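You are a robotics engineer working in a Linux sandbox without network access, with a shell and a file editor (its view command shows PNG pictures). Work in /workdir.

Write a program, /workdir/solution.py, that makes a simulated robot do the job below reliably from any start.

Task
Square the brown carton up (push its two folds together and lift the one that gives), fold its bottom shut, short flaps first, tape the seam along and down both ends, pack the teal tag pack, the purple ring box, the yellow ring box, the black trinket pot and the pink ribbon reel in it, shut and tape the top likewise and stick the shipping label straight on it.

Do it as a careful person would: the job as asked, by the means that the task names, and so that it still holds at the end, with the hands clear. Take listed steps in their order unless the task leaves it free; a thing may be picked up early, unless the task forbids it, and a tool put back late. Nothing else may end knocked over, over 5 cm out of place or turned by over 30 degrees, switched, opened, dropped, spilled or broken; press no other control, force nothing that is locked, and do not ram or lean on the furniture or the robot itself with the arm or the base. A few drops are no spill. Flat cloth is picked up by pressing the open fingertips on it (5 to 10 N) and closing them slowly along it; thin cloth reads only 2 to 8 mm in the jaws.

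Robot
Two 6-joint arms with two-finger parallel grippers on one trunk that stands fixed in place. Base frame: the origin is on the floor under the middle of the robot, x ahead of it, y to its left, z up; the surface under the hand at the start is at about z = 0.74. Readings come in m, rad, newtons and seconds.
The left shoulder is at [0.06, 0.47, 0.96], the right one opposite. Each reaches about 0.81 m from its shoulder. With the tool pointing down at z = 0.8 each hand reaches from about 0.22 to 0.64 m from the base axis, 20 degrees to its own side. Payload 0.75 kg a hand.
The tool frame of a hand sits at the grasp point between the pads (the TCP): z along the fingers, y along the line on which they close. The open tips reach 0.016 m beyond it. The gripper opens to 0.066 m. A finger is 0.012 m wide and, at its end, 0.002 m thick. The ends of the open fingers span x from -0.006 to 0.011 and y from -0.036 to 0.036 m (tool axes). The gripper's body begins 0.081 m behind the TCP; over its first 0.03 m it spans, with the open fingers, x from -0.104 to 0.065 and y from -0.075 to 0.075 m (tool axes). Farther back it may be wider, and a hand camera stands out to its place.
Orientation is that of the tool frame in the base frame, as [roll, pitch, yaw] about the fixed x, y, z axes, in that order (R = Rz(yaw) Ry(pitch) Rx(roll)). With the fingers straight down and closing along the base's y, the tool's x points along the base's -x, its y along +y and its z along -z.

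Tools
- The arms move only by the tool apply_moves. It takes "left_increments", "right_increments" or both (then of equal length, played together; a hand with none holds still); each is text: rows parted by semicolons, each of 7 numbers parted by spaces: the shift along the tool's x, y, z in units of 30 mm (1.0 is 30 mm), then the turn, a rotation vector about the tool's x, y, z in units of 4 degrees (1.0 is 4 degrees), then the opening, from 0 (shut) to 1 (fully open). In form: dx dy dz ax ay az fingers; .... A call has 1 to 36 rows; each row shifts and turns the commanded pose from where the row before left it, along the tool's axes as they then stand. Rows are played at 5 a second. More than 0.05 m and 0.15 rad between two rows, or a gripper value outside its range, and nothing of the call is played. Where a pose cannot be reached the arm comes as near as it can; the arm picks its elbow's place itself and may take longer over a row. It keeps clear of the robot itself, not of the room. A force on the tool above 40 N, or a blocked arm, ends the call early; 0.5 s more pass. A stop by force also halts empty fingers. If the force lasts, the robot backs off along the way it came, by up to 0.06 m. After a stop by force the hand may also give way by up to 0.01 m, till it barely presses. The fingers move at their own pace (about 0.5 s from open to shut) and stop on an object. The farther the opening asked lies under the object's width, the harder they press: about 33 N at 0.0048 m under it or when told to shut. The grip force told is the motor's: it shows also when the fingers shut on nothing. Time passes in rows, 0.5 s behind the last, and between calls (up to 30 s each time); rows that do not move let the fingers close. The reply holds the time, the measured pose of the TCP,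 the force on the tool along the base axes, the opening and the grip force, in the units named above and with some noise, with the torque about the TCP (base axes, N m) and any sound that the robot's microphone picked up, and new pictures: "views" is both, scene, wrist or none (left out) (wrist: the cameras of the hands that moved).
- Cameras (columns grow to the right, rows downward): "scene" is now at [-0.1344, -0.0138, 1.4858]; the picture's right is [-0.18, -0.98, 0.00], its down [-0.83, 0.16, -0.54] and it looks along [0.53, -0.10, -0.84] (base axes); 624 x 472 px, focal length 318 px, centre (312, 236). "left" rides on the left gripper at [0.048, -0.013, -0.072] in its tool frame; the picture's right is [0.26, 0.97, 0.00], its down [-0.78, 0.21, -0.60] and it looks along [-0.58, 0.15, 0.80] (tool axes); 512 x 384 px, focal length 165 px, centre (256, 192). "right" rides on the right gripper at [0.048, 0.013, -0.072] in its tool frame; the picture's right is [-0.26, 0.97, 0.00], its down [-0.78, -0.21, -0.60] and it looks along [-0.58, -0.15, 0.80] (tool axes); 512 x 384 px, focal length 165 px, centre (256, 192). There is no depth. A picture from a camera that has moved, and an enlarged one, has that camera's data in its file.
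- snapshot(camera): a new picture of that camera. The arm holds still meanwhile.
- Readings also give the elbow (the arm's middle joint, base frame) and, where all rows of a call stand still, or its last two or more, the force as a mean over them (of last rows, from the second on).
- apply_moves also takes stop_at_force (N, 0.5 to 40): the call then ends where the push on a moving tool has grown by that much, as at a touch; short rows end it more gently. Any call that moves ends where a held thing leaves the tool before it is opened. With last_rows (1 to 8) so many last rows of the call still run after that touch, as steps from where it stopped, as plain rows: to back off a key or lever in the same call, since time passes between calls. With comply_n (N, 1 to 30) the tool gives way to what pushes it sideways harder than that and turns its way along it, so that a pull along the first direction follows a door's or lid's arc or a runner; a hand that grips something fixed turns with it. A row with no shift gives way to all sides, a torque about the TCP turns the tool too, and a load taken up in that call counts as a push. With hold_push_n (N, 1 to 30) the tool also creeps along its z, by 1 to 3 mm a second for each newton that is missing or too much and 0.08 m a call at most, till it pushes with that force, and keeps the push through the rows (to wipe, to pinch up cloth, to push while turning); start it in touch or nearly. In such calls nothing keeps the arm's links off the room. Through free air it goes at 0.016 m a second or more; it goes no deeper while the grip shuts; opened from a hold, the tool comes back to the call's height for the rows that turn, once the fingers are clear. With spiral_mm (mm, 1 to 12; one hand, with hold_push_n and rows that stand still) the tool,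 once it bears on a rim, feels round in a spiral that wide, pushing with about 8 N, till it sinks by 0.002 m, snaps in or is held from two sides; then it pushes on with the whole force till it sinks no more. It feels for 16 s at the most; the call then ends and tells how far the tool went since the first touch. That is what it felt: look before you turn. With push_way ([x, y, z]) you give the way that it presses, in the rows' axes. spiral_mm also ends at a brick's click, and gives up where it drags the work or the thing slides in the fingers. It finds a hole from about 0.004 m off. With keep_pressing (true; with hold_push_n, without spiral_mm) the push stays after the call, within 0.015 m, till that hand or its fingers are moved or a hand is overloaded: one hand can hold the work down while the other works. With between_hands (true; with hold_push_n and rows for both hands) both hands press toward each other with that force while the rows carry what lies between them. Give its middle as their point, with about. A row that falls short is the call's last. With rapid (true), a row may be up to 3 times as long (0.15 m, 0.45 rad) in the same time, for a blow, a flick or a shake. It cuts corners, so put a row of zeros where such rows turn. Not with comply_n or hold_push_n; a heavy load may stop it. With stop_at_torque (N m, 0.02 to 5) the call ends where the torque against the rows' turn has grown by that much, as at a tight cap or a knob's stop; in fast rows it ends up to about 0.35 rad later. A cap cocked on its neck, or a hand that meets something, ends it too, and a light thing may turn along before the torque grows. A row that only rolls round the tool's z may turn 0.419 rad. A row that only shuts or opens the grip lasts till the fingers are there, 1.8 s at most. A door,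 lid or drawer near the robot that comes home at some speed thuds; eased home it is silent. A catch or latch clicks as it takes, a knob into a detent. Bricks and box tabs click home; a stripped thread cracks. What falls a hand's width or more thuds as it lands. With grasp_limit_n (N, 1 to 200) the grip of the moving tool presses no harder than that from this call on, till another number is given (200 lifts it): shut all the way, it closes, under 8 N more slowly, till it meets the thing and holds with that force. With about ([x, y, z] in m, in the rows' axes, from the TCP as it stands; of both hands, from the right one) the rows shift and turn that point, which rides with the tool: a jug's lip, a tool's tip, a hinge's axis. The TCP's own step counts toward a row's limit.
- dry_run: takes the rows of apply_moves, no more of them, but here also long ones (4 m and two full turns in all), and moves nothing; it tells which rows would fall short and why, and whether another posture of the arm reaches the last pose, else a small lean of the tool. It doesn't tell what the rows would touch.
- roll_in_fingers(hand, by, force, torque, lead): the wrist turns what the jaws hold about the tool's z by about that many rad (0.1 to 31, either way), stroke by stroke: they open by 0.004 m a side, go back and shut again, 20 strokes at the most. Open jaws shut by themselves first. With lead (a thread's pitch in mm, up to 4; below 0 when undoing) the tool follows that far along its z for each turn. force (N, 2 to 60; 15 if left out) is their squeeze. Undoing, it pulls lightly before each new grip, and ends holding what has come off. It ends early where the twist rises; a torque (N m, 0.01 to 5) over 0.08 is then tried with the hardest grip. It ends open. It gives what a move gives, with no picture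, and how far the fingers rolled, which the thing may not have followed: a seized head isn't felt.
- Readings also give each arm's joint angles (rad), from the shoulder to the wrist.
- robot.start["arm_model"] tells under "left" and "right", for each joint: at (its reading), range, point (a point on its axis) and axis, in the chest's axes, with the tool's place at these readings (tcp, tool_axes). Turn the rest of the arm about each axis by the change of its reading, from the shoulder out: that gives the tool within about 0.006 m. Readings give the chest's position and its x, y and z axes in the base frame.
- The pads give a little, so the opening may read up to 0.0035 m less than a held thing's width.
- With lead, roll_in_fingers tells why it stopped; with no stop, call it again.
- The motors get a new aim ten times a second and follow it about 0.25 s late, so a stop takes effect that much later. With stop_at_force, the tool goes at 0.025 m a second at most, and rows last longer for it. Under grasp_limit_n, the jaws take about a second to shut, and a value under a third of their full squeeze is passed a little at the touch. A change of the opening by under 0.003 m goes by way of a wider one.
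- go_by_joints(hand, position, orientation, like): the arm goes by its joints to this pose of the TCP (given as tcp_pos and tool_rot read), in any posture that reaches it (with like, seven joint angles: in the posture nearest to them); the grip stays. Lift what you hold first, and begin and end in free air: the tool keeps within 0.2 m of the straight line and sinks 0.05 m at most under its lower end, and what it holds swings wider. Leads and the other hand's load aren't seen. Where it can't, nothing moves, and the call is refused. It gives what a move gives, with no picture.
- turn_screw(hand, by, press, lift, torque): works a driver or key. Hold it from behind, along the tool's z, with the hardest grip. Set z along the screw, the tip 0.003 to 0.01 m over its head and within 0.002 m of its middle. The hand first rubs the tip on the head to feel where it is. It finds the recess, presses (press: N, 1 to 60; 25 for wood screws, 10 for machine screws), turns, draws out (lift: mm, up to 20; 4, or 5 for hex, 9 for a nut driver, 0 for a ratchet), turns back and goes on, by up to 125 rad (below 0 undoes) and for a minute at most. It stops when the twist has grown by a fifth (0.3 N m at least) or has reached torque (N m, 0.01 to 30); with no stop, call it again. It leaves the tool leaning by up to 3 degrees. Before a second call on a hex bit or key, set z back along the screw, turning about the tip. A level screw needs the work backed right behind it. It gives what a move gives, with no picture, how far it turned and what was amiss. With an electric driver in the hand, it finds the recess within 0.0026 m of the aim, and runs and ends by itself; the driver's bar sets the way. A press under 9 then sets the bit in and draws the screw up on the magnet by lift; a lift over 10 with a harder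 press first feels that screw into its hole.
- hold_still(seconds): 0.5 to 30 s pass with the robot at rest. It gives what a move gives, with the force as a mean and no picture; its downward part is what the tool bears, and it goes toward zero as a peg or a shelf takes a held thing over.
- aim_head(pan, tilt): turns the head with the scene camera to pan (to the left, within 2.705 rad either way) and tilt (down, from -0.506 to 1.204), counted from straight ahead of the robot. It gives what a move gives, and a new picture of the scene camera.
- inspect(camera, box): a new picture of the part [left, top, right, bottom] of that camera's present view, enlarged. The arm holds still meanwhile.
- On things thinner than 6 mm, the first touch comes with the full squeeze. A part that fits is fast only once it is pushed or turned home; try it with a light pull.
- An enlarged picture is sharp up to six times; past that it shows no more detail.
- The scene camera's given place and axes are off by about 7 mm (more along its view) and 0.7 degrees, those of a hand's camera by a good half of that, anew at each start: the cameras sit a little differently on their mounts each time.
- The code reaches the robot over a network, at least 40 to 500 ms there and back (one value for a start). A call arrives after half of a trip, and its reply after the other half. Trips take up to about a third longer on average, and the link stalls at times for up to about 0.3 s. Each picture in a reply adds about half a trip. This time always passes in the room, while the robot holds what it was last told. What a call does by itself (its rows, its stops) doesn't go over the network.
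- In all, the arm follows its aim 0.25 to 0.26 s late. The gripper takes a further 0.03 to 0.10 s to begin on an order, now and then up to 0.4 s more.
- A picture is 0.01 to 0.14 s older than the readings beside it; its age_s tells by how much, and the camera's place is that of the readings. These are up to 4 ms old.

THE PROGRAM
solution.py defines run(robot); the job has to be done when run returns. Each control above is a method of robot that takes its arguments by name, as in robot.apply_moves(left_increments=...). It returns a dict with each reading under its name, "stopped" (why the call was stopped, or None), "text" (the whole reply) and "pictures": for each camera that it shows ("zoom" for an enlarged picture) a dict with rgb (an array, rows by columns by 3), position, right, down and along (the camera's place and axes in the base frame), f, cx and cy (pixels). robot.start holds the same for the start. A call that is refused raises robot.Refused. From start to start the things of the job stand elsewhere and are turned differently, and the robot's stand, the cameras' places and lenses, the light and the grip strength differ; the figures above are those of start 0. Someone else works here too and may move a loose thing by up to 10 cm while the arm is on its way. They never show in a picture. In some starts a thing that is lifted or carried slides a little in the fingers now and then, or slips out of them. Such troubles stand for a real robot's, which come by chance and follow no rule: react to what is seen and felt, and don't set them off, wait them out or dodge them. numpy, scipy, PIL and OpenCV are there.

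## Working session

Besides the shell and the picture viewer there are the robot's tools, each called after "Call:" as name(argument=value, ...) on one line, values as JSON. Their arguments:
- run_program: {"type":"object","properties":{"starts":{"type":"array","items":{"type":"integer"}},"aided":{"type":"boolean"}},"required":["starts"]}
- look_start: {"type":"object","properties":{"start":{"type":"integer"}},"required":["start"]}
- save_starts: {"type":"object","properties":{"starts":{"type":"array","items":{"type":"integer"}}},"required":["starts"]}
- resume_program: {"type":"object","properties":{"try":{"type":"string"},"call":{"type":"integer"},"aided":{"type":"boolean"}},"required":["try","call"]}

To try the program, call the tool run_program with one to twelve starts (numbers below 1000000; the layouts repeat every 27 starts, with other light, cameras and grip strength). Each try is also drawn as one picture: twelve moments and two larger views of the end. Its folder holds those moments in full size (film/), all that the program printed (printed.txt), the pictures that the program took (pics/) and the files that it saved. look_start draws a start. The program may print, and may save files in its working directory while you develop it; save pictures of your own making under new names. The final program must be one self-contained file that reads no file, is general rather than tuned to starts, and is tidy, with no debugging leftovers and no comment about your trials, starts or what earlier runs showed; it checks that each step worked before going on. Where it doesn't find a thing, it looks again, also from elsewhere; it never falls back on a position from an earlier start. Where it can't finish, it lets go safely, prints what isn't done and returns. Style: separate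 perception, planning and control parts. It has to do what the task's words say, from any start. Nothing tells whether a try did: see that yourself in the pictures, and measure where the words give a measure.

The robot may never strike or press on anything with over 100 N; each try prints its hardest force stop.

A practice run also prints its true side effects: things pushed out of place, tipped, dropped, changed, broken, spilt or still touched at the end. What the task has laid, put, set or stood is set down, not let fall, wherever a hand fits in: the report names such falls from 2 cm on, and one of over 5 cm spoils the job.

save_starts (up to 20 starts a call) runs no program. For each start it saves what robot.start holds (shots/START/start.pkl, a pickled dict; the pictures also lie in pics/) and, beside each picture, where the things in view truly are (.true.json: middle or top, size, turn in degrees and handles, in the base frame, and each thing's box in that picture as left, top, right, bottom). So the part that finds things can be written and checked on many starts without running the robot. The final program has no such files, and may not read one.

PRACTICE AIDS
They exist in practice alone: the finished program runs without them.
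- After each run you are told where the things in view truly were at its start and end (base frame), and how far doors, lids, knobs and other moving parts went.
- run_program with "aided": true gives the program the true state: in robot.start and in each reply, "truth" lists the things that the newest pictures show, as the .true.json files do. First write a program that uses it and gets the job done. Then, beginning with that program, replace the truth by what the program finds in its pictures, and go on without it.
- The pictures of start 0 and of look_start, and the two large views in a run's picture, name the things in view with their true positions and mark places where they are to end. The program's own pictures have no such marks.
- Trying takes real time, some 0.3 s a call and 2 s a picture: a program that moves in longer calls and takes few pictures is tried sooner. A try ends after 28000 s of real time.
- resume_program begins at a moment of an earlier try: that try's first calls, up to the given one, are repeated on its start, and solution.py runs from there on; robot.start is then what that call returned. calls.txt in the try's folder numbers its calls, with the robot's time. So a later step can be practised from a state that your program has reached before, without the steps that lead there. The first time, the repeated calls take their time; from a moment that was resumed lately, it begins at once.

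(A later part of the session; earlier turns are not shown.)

```bash
cd /workdir && cat src/a_geom.py src/b_control.py
```

```text
import math

import cv2
import numpy as np
from scipy import ndimage, optimize, sparse
from scipy.spatial.transform import Rotation

# ======================================================================================
# Geometry and kinematics
# ======================================================================================

X, Y, Z = np.eye(3)
HANDS = ('left', 'right')
TABLE = 0.74
rad, deg = math.radians, math.degrees


class Trouble(Exception):
    """A step could not be done."""


def vec(*values):
    return np.array(values, float)


def unit(v):
    return np.asarray(v, float) / np.linalg.norm(v)


def turn(axis, angle):
    x, y, z = unit(axis)
    cross = np.array([[0, -z, y], [z, 0, -x], [-y, x, 0]])
    return np.eye(3) + math.sin(angle) * cross + (1 - math.cos(angle)) * cross @ cross


def rotvec(matrix):
    return Rotation.from_matrix(matrix).as_rotvec()


def wrap(angle, period=2 * math.pi):
    return (angle + period / 2) % period - period / 2


def heading(angle):
    return vec(math.cos(angle), math.sin(angle), 0)


def bearing(v):
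    return math.atan2(v[1], v[0])


class Pose:
    """A rigid frame: place p and axes R (columns)."""

    def __init__(self, p=(0, 0, 0), R=None):
        self.p = np.array(p, float)
        self.R = np.eye(3) if R is None else np.array(R, float)

    def __matmul__(self, other):
        return Pose(self.p + self.R @ other.p, self.R @ other.R)

    def __repr__(self):
        return 'Pose(%s, z=%s, y=%s)' % (self.p.round(4), self.R[:, 2].round(3), self.R[:, 1].round(3))

    def inv(self):
        return Pose(-self.R.T @ self.p, self.R.T)

    def at(self, *local):
        """Local point(s) in the outer frame."""
        return np.asarray(local[0] if len(local) == 1 else local, float) @ self.R.T + self.p

    def local(self, point):
        return (np.asarray(point, float) - self.p) @ self.R

    def shifted(self, shift):
        return Pose(self.p + shift, self.R)

    def turned(self, axis, angle, about=None):
        about = self.p if about is None else about
        R = turn(axis, angle)
        return Pose(about + R @ (self.p - about), R @ self.R)

    def toward(self, other, share):
        step = Rotation.from_rotvec(share * rotvec(self.R.T @ other.R)).as_matrix()
        return Pose(self.p + share * (other.p - self.p), self.R @ step)

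    def gap(self, other):
        return np.linalg.norm(other.p - self.p), np.linalg.norm(rotvec(self.R.T @ other.R))


def nudge(six):
    """The pose given by a shift and a rotation vector."""
    return Pose(six[:3], Rotation.from_rotvec(six[3:6]).as_matrix())


def tool_axes(fingers, closing):
    """Tool axes with z along `fingers` and y as near to `closing` as can be."""
    z = unit(fingers)
    y = unit(closing - z * (closing @ z))
    return np.column_stack([np.cross(y, z), y, z])


class ArmModel:
    """Closed-form kinematics of one arm, with the joints counted as on the right arm."""

    UPPER, FORE, HAND, CRANK = 0.3059, 0.300, 0.1997, 0.1965
    LOW = vec(-2.9, -1.73, 0.1, -2.9, -1.75, -2.9)
    HIGH = vec(2.9, 1.14, 3.0, 2.9, 2.1, 2.9)
    FLANGE = np.array([[0., 0, 1], [0, 1, 0], [-1, 0, 0]])

    def __init__(self, hand):
        side = -1 if hand == 'left' else 1
        self.shoulder = vec(0.06, -0.47 * side, 0.96)
        self.signs = vec(side, 1, 1, side, 1, side)

    def from_reading(self, angles):
        return np.delete(np.asarray(angles, float), 2) * self.signs

    def to_reading(self, q):
        return [float(a) for a in np.insert(q * self.signs, 2, 0.0)]

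    def links(self, q):
        """Elbow, wrist and tool pose at joint angles q."""
        waist = turn(Z, q[0])
        lean = q[1] + self.CRANK
        elbow = self.shoulder + self.UPPER * waist @ vec(math.sin(lean), 0, math.cos(lean))
        fore = waist @ turn(Y, q[1] + q[2] - math.pi / 2)
        wrist = elbow + self.FORE * fore[:, 0]
        R = fore @ turn(X, q[3]) @ turn(Y, q[4]) @ turn(X, q[5]) @ self.FLANGE
        return elbow, wrist, Pose(wrist + self.HAND * R[:, 2], R)

    def tool(self, q):
        return self.links(q)[2]

    def torques(self, q, force, point):
        """Joint torques that exert the force at a point given in the tool's frame."""
        here = self.tool(q).at(point)
        return np.array([(self.tool(q + step).at(point) - here) @ force / 1e-5 for step in 1e-5 * np.eye(6)])

    def postures(self, pose):
        """Both wrist postures that reach the pose (joint limits aside), or none."""
        d = pose.p - self.HAND * pose.R[:, 2] - self.shoulder
        span = np.linalg.norm(d)
        if not 0.03 < span < self.UPPER + self.FORE:
            return []
        inner = math.acos((self.UPPER ** 2 + span ** 2 - self.FORE ** 2) / (2 * self.UPPER * span))
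        knee = math.acos((self.UPPER ** 2 + self.FORE ** 2 - span ** 2) / (2 * self.UPPER * self.FORE))
        lean = math.atan2(math.hypot(d[0], d[1]), d[2]) - inner
        q0, q1, q2 = bearing(d), lean - self.CRANK, math.pi - knee + self.CRANK
        M = (turn(Z, q0) @ turn(Y, q1 + q2 - math.pi / 2)).T @ pose.R @ self.FLANGE.T
        bend = math.acos(np.clip(M[0, 0], -1, 1))
        q3, q5 = math.atan2(M[1, 0], -M[2, 0]), math.atan2(M[0, 1], M[0, 2])
        return [vec(q0, q1, q2, q3, bend, q5),
                vec(q0, q1, q2, wrap(q3 + math.pi), -bend, wrap(q5 + math.pi))]

    def margin(self, q):
        """How far (rad) the posture is from joint ends and from the stretched elbow."""
        return min(np.min(q - self.LOW), np.min(self.HIGH - q), q[2] - self.CRANK - 0.1)

    def solve(self, pose, near=None):
        """The posture nearest to `near` (else, where its joints allow, the one with the wrist bent forward), or None."""
        options = self.postures(pose)
        if not options:
            return None
        if near is None:
            return max(options, key=lambda q: min(self.margin(q), 0.2) + 0.01 * (q[4] > 0))
        options = [near + wrap(q - near) for q in options]
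        return min(options, key=lambda q: np.abs(q - near).sum())

    def start_for(self, poses):
        """The posture at the first pose from which the others are best reached."""
        def ease(q):
            least = self.margin(q)
            for pose in poses[1:]:
                q = self.solve(pose, q)
                if q is None:
                    return -1
                least = min(least, self.margin(q))
            return min(least, 0.2)

        options = self.postures(poses[0])
        return max(options, key=lambda q: ease(q) + 0.01 * (q[4] > 0)) if options else None

    @staticmethod
    def stops(q, goal):
        """Postures on the way to the goal, such that the two rolls rest while the wrist is straight."""
        if q[4] * goal[4] >= 0:
            return [goal]
        crossing = q + (goal - q) * q[4] / (q[4] - goal[4])
        before, after = crossing.copy(), crossing.copy()
        before[4], after[4] = np.clip((q[4], goal[4]), -0.35, 0.35)
        return [before, after, goal]


ARMS = {hand: ArmModel(hand) for hand in HANDS}
# ======================================================================================
# Control: absolute moves on top of the robot's incremental rows
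# ======================================================================================

FULL_OPENING = 0.066


class Arm:
    """One arm's state: where it is meant to be and what its motors were last told."""

    PLAY = vec(0.005, 0.011, 0.0085, 0.004, 0.0035, 0.006)  # how far each joint trails, by friction
    STIFFNESS = vec(80, 250, 250, 50, 80, 30)  # N m / rad
    PUSH_STEP = 4.0  # N a row
    STRAIGHT = 0.15  # rad; bent less, the wrist's two rolls cannot be told apart

    def __init__(self, hand, reading):
        self.hand, self.model = hand, ARMS[hand]
        self.offsets = np.zeros(6)  # true joint angles less their readings
        self.lead = np.zeros(6)
        self.push = np.zeros(3)  # the force that the tool is to exert
        self.strain = np.zeros(6)  # what the joints are told beyond their place for that force
        self.opening = FULL_OPENING
        self.read(reading)
        self.anchor(1.0, self.joints)

    def read(self, reading):
        self.read_joints = self.model.from_reading(reading[self.hand + '_joint angles'])
        self.width = reading[self.hand + '_gripper_width']
        self.force = np.array(reading[self.hand + '_ft_force'])

    @property
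    def joints(self):
        return self.read_joints + self.offsets

    @property
    def pose(self):
        return self.model.tool(self.joints)

    @property
    def aim(self):
        return self.model.tool(self.posture)

    def anchor(self, share, posture=None):
        """Take it that the present command stands for a posture this much nearer to the measured one."""
        posture = self.posture if posture is None else posture
        self.posture = self.model.solve(self.model.tool(posture).toward(self.pose, share), self.joints)
        if self.posture is None:
            self.posture = self.joints
        self.command = self.model.tool(self.posture - self.offsets + self.lead + self.strain)

    def plan(self, poses):
        """The postures along the poses; raises where one is out of reach.

        Where the wrist comes nearly straight, the joints go evenly from the posture before to the one after.
        """
        postures, skipped = [self.posture], 0
        for k, pose in enumerate(poses):
            last = postures[-1]
            q = self.model.solve(pose, last)
            if q is not None and abs(q[4]) < self.STRAIGHT and k < len(poses) - 1:
                skipped += 1
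                continue
            if q is None or self.model.margin(q) < 0:
                raise Trouble('the %s hand cannot reach %s %s' % (self.hand, pose, q))
            postures += [last + (q - last) * (i + 1) / (skipped + 1) for i in range(skipped + 1)]
            skipped = 0
        return postures[1:]

    def row(self, posture, opening, push):
        """The increment that takes the arm to the posture, each joint led by its play."""
        self.lead = np.clip(self.lead + 8 * (posture - self.posture), -self.PLAY, self.PLAY)
        change = push - self.push
        self.push = self.push + change * min(1.0, self.PUSH_STEP / max(np.linalg.norm(change), 1e-9))
        self.strain = self.model.torques(posture, self.push, np.zeros(3)) / self.STIFFNESS
        command = self.model.tool(posture - self.offsets + self.lead + self.strain)
        step = self.command.inv() @ command
        self.posture, self.command, self.opening = posture, command, opening
        values = [*(step.p / 0.03), *(rotvec(step.R) / rad(4)), np.clip(opening / FULL_OPENING, 0, 1)]
        return ' '.join('%.4f' % v for v in values)


class Driver:
    """Plays paths of true, absolute tool poses with one or both arms."""

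    ROW_TIME, MAX_ROWS = 0.2, 36

    def __init__(self, robot):
        self.robot = robot
        self.reading = robot.start
        self.arms = {hand: Arm(hand, robot.start) for hand in HANDS}
        self.left, self.right = self.arms['left'], self.arms['right']

    def call(self, name, **arguments):
        reply = getattr(self.robot, name)(**arguments)
        if 'left_joint angles' in reply:
            self.reading = reply
            for arm in self.arms.values():
                arm.read(reply)
        return reply

    def play(self, paths, free=(), **options):
        """Play {hand: [(posture, opening, push), ...]}, one a row. Returns why it was stopped, or None.

        The hands in `free` touch nothing at the end, so their miss there corrects later commands.
        """
        easing = max((math.ceil(np.linalg.norm(self.arms[hand].push) / Arm.PUSH_STEP) for hand in free), default=0)
        paths = {hand: [(self.arms[hand].posture, self.arms[hand].opening, path[0][2])] * easing + path
                 for hand, path in paths.items()}
        count = max(max(len(path), math.ceil(np.linalg.norm(path[-1][2] - self.arms[hand].push) / Arm.PUSH_STEP))
                    for hand, path in paths.items())
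        for first in range(0, count, self.MAX_ROWS):
            rows = range(first, min(count, first + self.MAX_ROWS))
            texts = {hand + '_increments': '; '.join(self.arms[hand].row(*path[min(k, len(path) - 1)]) for k in rows)
                     for hand, path in paths.items()}
            for key, why in self.call('dry_run', **texts).items():
                if key.endswith('would fall short') and why:
                    raise Trouble('the %s: %s' % (key, why))
            stopped = self.call('apply_moves', views='none', **texts, **options)['stopped']
            if stopped:
                for hand in paths:
                    self.arms[hand].lead[:] = self.arms[hand].strain[:] = self.arms[hand].push[:] = 0
                    self.arms[hand].anchor(1.0)
                return stopped
        for hand in free:
            arm = self.arms[hand]
            miss = arm.pose.gap(arm.aim)[0]
            if miss > 0.018: print('  MISS', hand, round(miss, 3), arm.aim.p, self.reading['text'][:300])  # DEV
            arm.anchor(0.6 if miss < 0.02 else 1.0)
        return None

    def move(self, goals, speed=0.12, spin=0.55, rest=0, push={}, **options):
        """Move the hands in step along straight legs: {hand: pose or [pose or (pose, opening), ...]}."""
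        legs = {}
        for hand, points in goals.items():
            opening, legs[hand] = self.arms[hand].opening, []
            for point in points if isinstance(points, list) else [points]:
                pose, opening = point if isinstance(point, tuple) else (point, opening)
                legs[hand].append((pose, opening))
        steps = {hand: [] for hand in goals}
        last = {hand: self.arms[hand].aim for hand in goals}
        for k in range(max(len(leg) for leg in legs.values())):
            now = {hand: leg[min(k, len(leg) - 1)] for hand, leg in legs.items()}
            gaps = [last[hand].gap(pose) for hand, (pose, _) in now.items()]
            rows = max(1, *(math.ceil(max(d / speed, a / spin) / self.ROW_TIME - 1e-6) for d, a in gaps))
            for hand, (pose, opening) in now.items():
                steps[hand] += [(last[hand].toward(pose, (i + 1) / rows), opening) for i in range(rows)]
                last[hand] = pose
        paths = {}
        for hand, path in steps.items():
            poses, openings = zip(*path, *[path[-1]] * rest)
            paths[hand] = [(q, opening, push.get(hand, np.zeros(3))) for q, opening in zip(self.arms[hand].plan(poses), openings)]
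        return self.play(paths, **options)

    def go(self, goals, **options):
        """Like move, for paths that end in free air."""
        return self.move(goals, free=tuple(goals), **options)

    def settle(self, goals, tolerance=0.002, tries=2):
        """Correct the hands, in free air, until they stand at the goals."""
        for _ in range(tries):
            off = {hand: goal for hand, goal in goals.items() if self.arms[hand].pose.gap(goal)[0] > tolerance}
            if not off:
                break
            for hand in off:
                self.arms[hand].anchor(0.6)
            self.go(off)

    def grip(self, hand, width, **options):
        arm = self.arms[hand]
        self.play({hand: [(arm.posture, width, arm.push)]}, **options)
        return arm.width

    def glide(self, goals, speed=0.17, spin=0.55):
        """Go through free air along straight lines in joint space: {hand: pose, posture or a list of them}."""
        paths = {}
        for hand, points in goals.items():
            arm = self.arms[hand]
            q, paths[hand] = arm.posture, []
            for point in points if isinstance(points, list) else [points]:
                goal = arm.model.solve(point) if isinstance(point, Pose) else point
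                if goal is None or arm.model.margin(goal) < 0:
                    raise Trouble('the %s hand cannot reach %s %s' % (hand, point, goal))
                for stop in arm.model.stops(q, goal):
                    fine = [arm.model.tool(q + (stop - q) * s) for s in np.linspace(0, 1, 21)]
                    seconds = 20 * max(max(d / speed, a / spin) for d, a in map(Pose.gap, fine, fine[1:]))
                    rows = max(1, math.ceil(max(seconds, np.abs(stop - q).max() / (2 * spin)) / self.ROW_TIME))
                    paths[hand] += [(q + (stop - q) * (i + 1) / rows, arm.opening, np.zeros(3)) for i in range(rows)]
                    q = stop
        return self.play(paths, free=tuple(goals))
```

```bash
cd /workdir && cat src/c_cameras.py src/p_job.py src/y_common.py src/z_dev.py build.py lib.py
```

```text
# ======================================================================================
# Perception: pictures, and the calibration of cameras and joints against one another
# ======================================================================================

class Picture:
    """An image with the pose (x right, y down, z along) and lens of the camera that took it."""

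    def __init__(self, rgb, pose, f, centre):
        self.rgb, self.pose, self.f, self.centre = rgb, pose, f, np.array(centre, float)

    @classmethod
    def given(cls, data):
        axes = Rotation.from_matrix(np.column_stack([data['right'], data['down'], data['along']]))
        return cls(np.asarray(data['rgb']), Pose(data['position'], axes.as_matrix()), data['f'],
                   (data['cx'], data['cy']))

    def pixels(self, points):
        """Where the points show; far outside the image for those behind the camera."""
        local = self.pose.local(points)
        return self.centre + self.f * local[..., :2] / np.maximum(local[..., 2:], 1e-3)

    def rays(self, pixels):
        flat = (np.asarray(pixels, float) - self.centre) / self.f
        return np.concatenate([flat, np.ones_like(flat[..., :1])], -1) @ self.pose.R.T

    def on_level(self, pixels, height):
        rays = self.rays(pixels)
        return self.pose.p + rays * (height - self.pose.p[2]) / rays[..., 2:]

    def shows(self, points, border=2):
        pixels = self.pixels(points)
        return np.all((pixels > border) & (pixels < np.array(self.rgb.shape[1::-1]) - border), -1)

    def sample(self, points):
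        """Colours at an image-shaped array of points."""
        pixels = np.clip(self.pixels(points) - 0.5, -10, 5000).astype(np.float32)
        return cv2.remap(self.rgb, pixels[..., 0], pixels[..., 1], cv2.INTER_LINEAR, borderMode=cv2.BORDER_REPLICATE)


def grid(frame, xs, ys, step):
    """Points on a frame's x-y plane: x along the columns, y down the rows."""
    x, y = np.meshgrid(np.arange(*xs, step), np.arange(*ys, step))
    return frame.at(np.stack([x, y, np.zeros_like(x)], -1))


class Features:
    """SIFT features of a picture, taken after warping it onto a plane so that all views look alike."""

    STEP = 0.0012

    def __init__(self, picture, points):
        grey = cv2.cvtColor(picture.sample(points), cv2.COLOR_RGB2GRAY)
        keys, codes = cv2.SIFT_create(600, contrastThreshold=0.02).detectAndCompute(
            grey, picture.shows(points, 4).astype(np.uint8))
        small = [i for i, key in enumerate(keys) if key.size < 14]
        self.spots = np.array([keys[i].pt for i in small], np.float32).reshape(-1, 2)
        self.angles = np.array([keys[i].angle for i in small])
        self.sizes = np.array([keys[i].size for i in small])
        if small:
            self.codes = np.sqrt(codes[small] / codes[small].sum(1, keepdims=True))
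            places = points[0, 0] + self.spots @ np.array([points[0, 1] - points[0, 0], points[1, 0] - points[0, 0]])
            self.flat = (picture.pixels(places) - picture.centre) / picture.f

    def matches(self, other, slack):
        """Index pairs of features that look alike and agree with one plane to within `slack`."""
        if min(len(self.spots), len(other.spots)) < 8:
            return []
        unlike = 2 - 2 * self.codes @ other.codes.T
        i, j = np.nonzero(unlike < 0.32)
        fits = ((np.linalg.norm(self.spots[i] - other.spots[j], axis=1) < 0.09 / self.STEP)
                & (np.abs(wrap(self.angles[i] - other.angles[j], 360)) < 25)
                & (np.abs(np.log(self.sizes[i] / other.sizes[j])) < 0.4))
        table = np.full(unlike.shape, 4, np.float32)
        table[i[fits], j[fits]] = unlike[i[fits], j[fits]]
        i, j = np.arange(len(table)), table.argmin(1)
        best, second = np.partition(table, 1, axis=1)[:, :2].T
        clear = (table.argmin(0)[j] == i) & (best < 0.16) & (best < 0.5 * second)
        i, j = i[clear], j[clear]
        if len(i) < 8:
            return []
        agree = cv2.findHomography(self.spots[i], other.spots[j], cv2.RANSAC, slack / self.STEP)[1]
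        return list(zip(i[agree[:, 0] > 0], j[agree[:, 0] > 0])) if agree is not None and agree.sum() >= 7 else []


def feature_tracks(pictures):
    """Sightings of points common to several pictures: (picture index, track index, ray slopes)."""
    upright = Pose((0.63, 0, TABLE), tool_axes(vec(0.87, 0, -0.5), vec(-0.5, 0, -0.87)))
    level = Pose((0, 0, TABLE + 0.015), tool_axes(-Z, -X))
    planes = [(grid(upright, (-0.25, 0.5), (-0.42, 0.06), Features.STEP), 0.003),
              (grid(level, (-0.38, 0.6), (-0.72, -0.2), Features.STEP), 0.01)]
    sightings, links = {}, []
    for plane, (points, slack) in enumerate(planes):
        found = [Features(picture, points) for picture in pictures]
        for a, b in zip(*np.triu_indices(len(found), 1)):
            for pair in found[a].matches(found[b], slack):
                keys = [(view, plane, *found[view].flat[k].round(5)) for view, k in zip((a, b), pair)]
                links.append([sightings.setdefault(key, len(sightings)) for key in keys])
    if not links:
        raise Trouble('the cameras see nothing in common')
    graph = sparse.coo_matrix((np.ones(len(links)), np.transpose(links)), shape=(len(sightings),) * 2)
    track = sparse.csgraph.connected_components(graph, directed=False)[1]
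    table = np.array(list(sightings))
    view = table[:, 0].astype(int)
    length = np.bincount(track)
    distinct = np.bincount(np.unique(np.c_[track, view], axis=0)[:, 0])
    keep = ((length >= 3) & (length == distinct))[track]
    return view[keep], np.unique(track[keep], return_inverse=True)[1], table[keep, 2:]


class Calibration:
    """Joint offsets and camera mounts, found by making the rays of all cameras meet."""

    SPREAD = np.r_[np.tile([0.03] * 6 + [0.004] * 3 + [0.008] * 3, 2), [0.007] * 3, [0.012] * 3]

    def __init__(self, values=None):
        self.values = np.zeros(len(self.SPREAD)) if values is None else values

    def offsets(self, hand):
        return self.values[12 * HANDS.index(hand):][:6]

    def true_pose(self, camera, given, read_joints):
        """Where a camera truly stood that was reported at `given`."""
        if camera == 'scene':
            return given @ nudge(self.values[24:])
        model = ARMS[camera]
        mount = model.tool(read_joints).inv() @ given @ nudge(self.values[12 * HANDS.index(camera) + 6:])
        return model.tool(read_joints + self.offsets(camera)) @ mount

    @classmethod
    def fit(cls, shots):
        """shots: [(camera, picture as given, joint readings)]. Returns the fit and its doubt (m) at the tools."""
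        view, track, flat = feature_tracks([picture for _, picture, _ in shots])
        bearings = np.c_[flat, np.ones(len(flat))] / np.sqrt(1 + (flat ** 2).sum(1, keepdims=True))
        gather = sparse.csr_matrix((np.ones(len(track)), (track, np.arange(len(track)))))
        weight = np.ones(len(track))

        def misses(values):
            poses = [cls(values).true_pose(camera, picture.pose, q) for camera, picture, q in shots]
            origin = np.array([pose.p for pose in poses])[view]
            ray = np.einsum('nij,nj->ni', np.array([pose.R for pose in poses])[view], bearings)
            across = (np.eye(3) - ray[:, :, None] * ray[:, None, :]) * weight[:, None, None]
            normal = (gather @ across.reshape(-1, 9)).reshape(-1, 3, 3) + 1e-6 * np.eye(3)
            pull = gather @ np.einsum('nij,nj->ni', across, origin) + 1e-6 * vec(0.6, 0, 0.8)
            seen = np.linalg.solve(normal, pull[..., None])[track, :, 0] - origin
            return np.cross(ray, seen) / np.linalg.norm(seen, axis=1, keepdims=True)

        def costs(values):
            return np.r_[(misses(values) * np.sqrt(weight)[:, None]).ravel() / 0.004, values / cls.SPREAD]

        values = np.zeros(len(cls.SPREAD))
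        for _ in range(10):
            now = costs(values)
            slopes = np.transpose([(costs(values + step) - now) / 1e-6 for step in 1e-6 * np.eye(len(values))])
            values = values - np.linalg.lstsq(slopes, now, rcond=None)[0]
            miss = np.linalg.norm(misses(values), axis=1)
            weight = 1 / (1 + (miss / (2 * np.median(miss))) ** 2)
        spread = np.sqrt(np.diag(np.linalg.inv(slopes.T @ slopes)))
        print('calibration', len(track), np.bincount(view), round(np.median(miss), 4), (0.4 * spread[[0, 1, 2, 12, 13, 14]].max() * 1000).round(1))  # DEV
        return cls(values), 0.4 * spread[[0, 1, 2, 12, 13, 14]].max() + np.median(miss)


class Eyes:
    """Takes pictures whose camera poses are the true ones."""

    def __init__(self, driver):
        self.driver = driver
        self.calibration = Calibration()
        self.head = None

    def aim_head(self, pan, tilt):
        self.head = Picture.given(self.driver.call('aim_head', pan=pan, tilt=tilt)['pictures']['scene'])

    def raw(self, camera, box=None):
        """A shot as the robot reports it: (camera, picture, joint readings)."""
        if box is None:
            data = self.driver.call('snapshot', camera=camera)['pictures'][camera]
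        else:
            data = self.driver.call('inspect', camera=camera, box=box)['pictures']['zoom']
        joints = self.driver.arms[camera].read_joints if camera in HANDS else None
        return camera, Picture.given(data), joints

    def corrected(self, shot):
        camera, picture, joints = shot
        return Picture(picture.rgb, self.calibration.true_pose(camera, picture.pose, joints), picture.f,
                       picture.centre)

    def look(self, camera):
        return self.corrected(self.raw(camera))

    def box_around(self, point, radius):
        """The part of the head camera's view that holds a ball, shaped like the whole view."""
        head = self.corrected(('scene', self.head, None))
        size = np.array(head.rgb.shape[1::-1])
        half = np.minimum(size / size[1] * head.f * radius / head.pose.local(point)[2], size / 2)
        middle = np.clip(head.pixels(point), half, size - half)
        return [int(round(v)) for v in (*(middle - half), *(middle + half))]

    def zoom(self, point, radius):
        """An enlarged picture of the head camera around a point."""
        return self.corrected(self.raw('scene', self.box_around(point, radius)))


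# ======================================================================================
# The job
# ======================================================================================

MIRROR = {'right': vec(1, 1, 1, 1, 1, 1), 'left': vec(-1, 1, 1, -1, 1, -1)}
PARKED = vec(-0.25, -0.70, 2.25, 0, 1.5, -0.25)
SURVEY = [vec(0.70, 0.30, 1.55, 0.0, 1.05, 0.15), vec(0.90, 0.35, 1.60, -0.83, 1.40, -0.05),
          vec(1.28, 0.08, 1.95, -0.80, 1.35, 0.72), vec(1.33, -0.10, 2.10, -0.90, 1.12, 2.30),
          vec(0.55, -0.22, 2.36, -0.80, 0.45, 0.90), vec(-0.07, -0.62, 2.44, 0.78, 1.10, -0.30)]


def park(driver, hands=HANDS):
    driver.glide({hand: PARKED * MIRROR[hand] for hand in hands})


def calibrate(driver, eyes):
    eyes.aim_head(-0.12, 0.88)
    shots = []
    for posture in SURVEY:
        driver.glide({hand: posture * MIRROR[hand] for hand in HANDS})
        driver.call('hold_still', seconds=0.5)
        shots += [eyes.raw(hand) for hand in HANDS]
    park(driver)
    for point, radius in (((0.7, -0.1, 0.87), 0.17), ((0.47, 0.17, 0.77), 0.17), ((0.45, -0.3, 0.76), 0.22)):
        shots.append(eyes.raw('scene', eyes.box_around(vec(*point), radius)))
    eyes.calibration, doubt = Calibration.fit(shots)
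    for hand, arm in driver.arms.items():
        arm.offsets = eyes.calibration.offsets(hand)
        arm.anchor(0.0, arm.posture + arm.offsets)
    return shots


def held(th, side, splay, r=0.042, oblique=20, along=0.0, flip=1, c=0.165):
    """tool pose, in the standing tube's frame, pinching a long flap"""
    t, s, o = rad(th), rad(splay), rad(oblique)
    e = vec(0, side * math.sin(s), math.cos(s))
    crease = vec(side * 0.075 * math.cos(t) + along, side * (0.075 * math.sin(t) + 0.0017), c)
    return Pose(crease + r * e, tool_axes(-e * math.cos(o) + X * math.sin(o), flip * np.cross(e, X)))
def lying(C, th):
    """standing-type frame of the tube that lies with its front wall in frame C"""
    u, v = C.R[:, 0], C.R[:, 1]; t = rad(th)
    return Pose(C.at(0.075 * math.cos(t), 0.12, 0.0034 + 0.075 * math.sin(t)), np.column_stack([-u, -Z, -v]))
def raised(C, th, tilt, yaw, centre):
    """the lying tube tilted up about its far edge, yawed, with the middle of its walls over centre"""
    S = lying(C, th).turned(C.R[:, 0], -rad(tilt), C.at(0, 0.12, 0)).turned(Z, rad(yaw))
    return S.shifted((centre - S.at(0, 0, 0.12)) * vec(1, 1, 0))
def truebox():
    """standing frame (origin on the table, x along the seam, away from the robot) from the truth"""
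    t = LAST['brown carton inside']; yaw = wrap(rad(t['yaw']), math.pi)
    return Pose(vec(*t['top'][:2], TABLE), turn(Z, yaw))
def shortpose(S, hand, out, up, crease=0.165, tau=22):
    """shut finger tips `out` beyond the crease of this hand's end wall and `up` above it"""
    e = 1 if hand == 'right' else -1
    return S @ tip(vec(e * (0.111 + out), 0, crease + up), vec(0, e * math.sin(rad(tau)), -math.cos(rad(tau))), -e * X, x=0.001)
def shortarc(S, hand, a, r=0.055, **k):
    k.setdefault('tau', np.interp(a, (70, 135), (23, 15))); a = rad(a); t = 0.005
    return shortpose(S, hand, -r * math.sin(a) + t * math.cos(a), r * math.cos(a) + t * math.sin(a), **k)
def post(hand, P): return max(ARMS[hand].postures(P), key=lambda q: q[4])
def brace(S, depth, gap=0.0, crease=0.165, tau=57):
    """right hand with its tips `depth` below the crease and `gap` from the inside of the left wall"""
    return tip(S.at(0, 0.0735 - gap, crease - depth), *axes(tau, 90, -90, S.R[:, 0]), x=-0.006)
def longarc(S, hand, a, x=0.0, r=0.058, crease=0.165):
    e = 1 if hand == 'left' else -1; tau = np.interp(a, (55, 90), (70, 52)); a = rad(a); t = 0.004
    return tip(S.at(x, e * (0.0755 - r * math.sin(a) + t * math.cos(a)), crease + r * math.cos(a) + t * math.sin(a)), *axes(tau, -90 * e, -90, S.R[:, 0]), x=0.004)
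def straddle(S, x, up, crease=0.165):
    return lowtip(S.at(x, 0, crease + 0.005 + up), axes(45, -45, -90, S.R[:, 0]), 0.066)
def gunpose(S, x, z, g):
    ex = S.R @ vec(math.cos(rad(g)), 0, math.sin(rad(g))); ez = -S.R[:, 1]
    return Pose(S.at(x, 0, z), np.column_stack([ex, np.cross(ez, ex), ez]))
GRIP = Pose((-0.183, 0.035, -0.007), tool_axes(vec(math.cos(rad(58)), 0, -math.sin(rad(58))), Y))
def wedge(S, a, s=0.02, crease=0.165, tau=10, y=-0.035, wide=0.0):
    """right hand's pose and opening with the short flaps at angle a lying against the backs of its fingers"""
    a = rad(a)
    P = tip(S.at(0, y, crease + 0.075 * math.cos(a)), *axes(tau, 90, 90, S.R[:, 0]))
    return P.shifted(s * P.R[:, 2]), min(0.066, 2 * (0.11 - 0.075 * math.sin(a) - 0.002 - 0.38 * s) + wide)
def pin(S, x, up, crease=0.165):
    return lowtip(S.at(x, 0.045, crease + 0.004 + up), axes(58, -90, -90, S.R[:, 0]), 0.066)
class Taper:
    def __init__(s, d, S, hold, c=0.165): s.d, s.S, s.hold, s.c = d, S, hold, c; s.ex = S.R[:, 0]
    def say(s, tag):
        d, S = s.d, s.S; g = truegun(d.right.pose @ s.hold); m = S.local((d.right.pose @ s.hold).p) - s.c * Z
        print(tag, m.round(3), g and (S.local(g.p) - s.c * Z).round(3), 'F', d.right.force.round(), round(d.right.width * 1000, 1), *[LAST['brown carton inside'][k] for k in ('top', 'yaw')], *[t for n, t in TRUTH.items() if 'tape' in n and 'gun' not in n], *[l[:80] for l in d.reading['text'].split('\n') if 'sound' in l or 'hear' in l])
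    def G(s, x, z, g): return gunpose(s.S, x, s.c + z, g) @ s.hold.inv()
    def step(s, x, z, g, fx=0, fz=0, speed=0.03, **k):
        s.d.move({'right': s.G(x, z, g)}, speed=speed, push={'right': (5 + fz) * Z + fx * s.ex}, **k); s.say('%.3f %.3f %d (%d %d)' % (x, z, g, fx, fz))
def upbox(eyes):
    eyes.look('scene'); yaw = None; cs = []
    for n, off in (('brown carton', (-0.003, 0.0767)), ('brown carton back wall', (0.003, -0.0767)), ('brown carton left wall', (-0.1118, 0)), ('brown carton right wall', (0.1118, 0))):
        t = T(n)
        if t:
            if yaw is None: yaw = wrap(rad((T('brown carton') or T('brown carton inside') or {'yaw': 0})['yaw']), math.pi / 2)
            cs.append(vec(*t['centre'][:2], TABLE) - turn(Z, yaw) @ vec(*off, 0))
    print('upbox', np.round(cs, 3).tolist(), round(deg(yaw)))
    return Pose(np.mean(cs, 0), turn(Z, yaw))
def outarc(S, hand, a, r=0.055, crease=0.091):
    a = rad(a); t = 0.005
    return shortpose(S, hand, r * math.sin(a) - t * math.cos(a), r * math.cos(a) + t * math.sin(a), crease=crease, tau=24)
GOODS = {'teal tag pack': (0.024, 0.045, 0.0, 0.027, 0), 'purple ring box': (0.04, 0.051, -0.058, 0.038, 9), 'yellow ring box': (0.04, 0.051, -0.054, -0.041, 6),
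         'black trinket pot': (0.046, 0.049, 0.058, 0.038, 9), 'pink ribbon reel': (0.026, 0.052, 0.042, -0.042, 4)}
def nip(F, h, lean):
    """tool over a good standing in frame F (closing along x), leaning toward its y, with the big camera on the upper side"""
    return F @ tip(vec(0, 0, h - 0.016), *axes(abs(lean), 90 * np.sign(lean), -90), x=0.001)
# ---- development helpers (not part of the final program) ----
import pickle, base64, time
np.set_printoptions(precision=4, suppress=True, linewidth=200)
TRUTH = {}; LAST = {}
def T(name): return TRUTH.get(name)
def angs():
    return ' '.join('%s=%d' % (''.join(w[0] for w in t['name'].split()[2:]), round(t['now'])) for t in TRUTH.values() if 'now' in t and (abs(t['now']) >= 1 or 'wall' in t['name']))
def show(d, tag, hands=HANDS):
    c = T('brown carton inside')
    print('[%s] #%d' % (tag, d.robot.n), ' | '.join('%s %s e%s F%s w%.1f' % (h[0], d.arms[h].pose.p.round(3), ((d.arms[h].pose.p - d.arms[h].aim.p) * 1000).round(0), d.arms[h].force.round(0), d.arms[h].width * 1000) for h in hands),
          angs(), (c['top'], c['yaw']) if c else '', (d.reading.get('stopped') or '')[:50], *[l[:80] for l in d.reading['text'].split('\n') if 'sound' in l or 'hear' in l])
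LOG = []
class Counting:
    def __init__(self, robot, n=0):
        self._r = robot; self.n = n; self.start = robot.start; self.Refused = robot.Refused
        self.note(robot.start)
    def note(self, r):
        if r.get('truth') is not None:
            TRUTH.clear(); TRUTH.update({t['name']: t for t in r['truth']}); LAST.update(TRUTH)
    def __getattr__(self, name):
        f = getattr(self._r, name)
        def g(**k):
            self.n += 1
            r = f(**k); self.note(r)
            return r
        return g
def plain(x):
    if isinstance(x, Pose): return ('Pose', x.p, x.R)
    if isinstance(x, dict): return {k: plain(v) for k, v in x.items()}
    if isinstance(x, list): return [plain(v) for v in x]
    return x
def unplain(x):
    if isinstance(x, tuple) and len(x) == 3 and isinstance(x[0], str) and x[0] == 'Pose': return Pose(x[1], x[2])
    if isinstance(x, dict): return {k: unplain(v) for k, v in x.items()}
    if isinstance(x, list): return [unplain(v) for v in x]
    return x
def checkpoint(d, eyes, tag, **extra):
    h = eyes.head
    st = dict(n=d.robot.n, arms={k: {f: getattr(a, f) for f in ('offsets', 'lead', 'push', 'strain', 'opening', 'posture', 'command')} for k, a in d.arms.items()},
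              cal=eyes.calibration.values, head=(h.rgb.shape[:2] + (0,), h.pose.p, h.pose.R, h.f, h.centre),
              reading={k: v for k, v in d.reading.items() if k != 'pictures'}, extra=extra)
    pickle.dump(plain(st), open('ck_%s.pkl' % tag, 'wb'))
    print('CHECKPOINT', tag, 'call', d.robot.n, 't', d.reading['time'])
def begin(robot):
    if RESUME is None:
        d = Driver(Counting(robot)); eyes = Eyes(d); d.shots = calibrate(d, eyes); checkpoint(d, eyes, 'cal')
        return d, eyes, {}
    st = unplain(pickle.loads(base64.b64decode(RESUME)))
    c = Counting(robot, st['n']); c.start = st['reading']; c.note(st['reading'])
    d = Driver(c); eyes = Eyes(d)
    for k, a in st['arms'].items(): vars(d.arms[k]).update(a)
    eyes.calibration = Calibration(st['cal']); s, p, R, f, ce = st['head']; eyes.head = Picture(np.zeros(s), Pose(p, R), f, ce)
    return d, eyes, st['extra']
def keep(pic, name):
    pickle.dump((pic.rgb, pic.pose.p, pic.pose.R, pic.f, pic.centre), open('%s.pic' % name, 'wb'))
    cv2.imwrite('%s.png' % name, pic.rgb[..., ::-1]); return pic
def loadpic(path):
    rgb, p, R, f, c = pickle.load(open(path, 'rb')); return Picture(rgb, Pose(p, R), f, c)
def truegun(guess):
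    """true gun frame (origin roller centre) from truth"""
    t = T('red tape gun')
    if t is None: return None
    c = np.array(t['centre']); h = np.array(t['handles'][0])
    def res(w):
        R = Rotation.from_rotvec(w).as_matrix() @ guess.R
        return [*((R @ vec(-0.093, -0.018, 0) - (h - c)) / 0.0005), (deg(math.acos(np.clip(R[2, 2], -1, 1))) - t['tilt']) / 0.3,
                deg(wrap(bearing(R[:, 0]) - rad(t['yaw']))) * math.hypot(R[0, 0], R[1, 0]) / 0.3, *(w * 2)]
    s = optimize.least_squares(res, np.zeros(3) + 1e-3)
    R = Rotation.from_rotvec(s.x).as_matrix() @ guess.R
    if s.cost > 10: print('  (truegun cost %.1f)' % s.cost)
    return Pose(c - R @ vec(-0.142, 0.051, 0), R)
def gs(G):
    return 'roller %s x %s axis %s' % (G.p, G.R[:, 0].round(3), G.R[:, 2].round(3))
def chk(hand, poses, q=None):
    A = ARMS[hand]; out = []
    for P in poses:
        q = A.solve(P, q)
        out.append(None if q is None else (np.degrees(q).round(0), round(A.margin(q), 2)))
    return out
def trueflat():
    if T('brown carton'):
        t = T('brown carton'); u = heading(rad(t['yaw'])); return Pose(vec(*t['centre'][:2], TABLE), np.column_stack([u, np.cross(Z, u), Z]))
    t = LAST['brown carton inside']; u = heading(rad(t['yaw'])); v = np.cross(Z, u)
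    return Pose(vec(*t['top'][:2], TABLE) + 0.04 * v, np.column_stack([u, v, Z]))
def tip(point, fingers, closing, x=0.0025, y=0):
    R = tool_axes(fingers, closing); return Pose(point - R @ vec(x, y, 0.016), R)
def lean(hand, point, tau):
    """finger direction leaning tau degrees away from the shoulder"""
    r = unit((point - ARMS[hand].shoulder) * vec(1, 1, 0))
    return r * math.sin(rad(tau)) - Z * math.cos(rad(tau)), np.cross(Z, r)
def dry(d, paths):
    texts = {}
    for h, poses in paths.items():
        last = d.arms[h].command; rows = []
        for P in poses:
            s = last.inv() @ P; last = P
            rows.append(' '.join('%.4f' % v for v in [*(s.p / 0.03), *(rotvec(s.R) / rad(4)), d.arms[h].opening / FULL_OPENING]))
        texts[h + '_increments'] = '; '.join(rows)
    return d.robot.dry_run(**texts)
def axes(tau, psi, roll, base=X):
    """fingers lean tau toward heading psi from base; roll 0 = closing in the vertical plane (y forward-up)"""
    w = turn(Z, rad(psi)) @ base; f = w * math.sin(rad(tau)) - Z * math.cos(rad(tau))
    return f, turn(f, rad(roll)) @ (w * math.cos(rad(tau)) + Z * math.sin(rad(tau)))
def lowtip(point, fc, opening=0):
    R = tool_axes(*fc); g = opening / 2
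    cs = np.array([[x, y, .016] for x in (-.006, .008) for y in (-g - .002, g + .002)]); z = (cs @ R.T)[:, 2]
    return Pose(point - R @ cs[z < z.min() + 0.001].mean(0), R)
def A(n):
    if n == 'wall':
        return next((a for a in (A('left wall'), A('right wall'), A('back wall') and 180 - A('back wall')) if a is not None), None)
    return (T('brown carton ' + n) or {}).get('now')
#!/usr/bin/env python3
"""build.py exp/x.py [runs/NNN/ck_tag.pkl]  -> solution.py (dev build)"""
import sys,glob,base64
src=''.join(open(f).read() for f in sorted(glob.glob('/workdir/src/*.py')))
res=None
if len(sys.argv)>2:
    res=base64.b64encode(open(glob.glob(sys.argv[2])[0],'rb').read()).decode()
src+='\nRESUME = %r\n'%res+open(sys.argv[1]).read()
open('/workdir/solution.py','w').write(src)
compile(src,'solution.py','exec')
import glob as _g
for _f in sorted(_g.glob('/workdir/src/*.py')): exec(compile(open(_f).read(),_f,'exec'))
```

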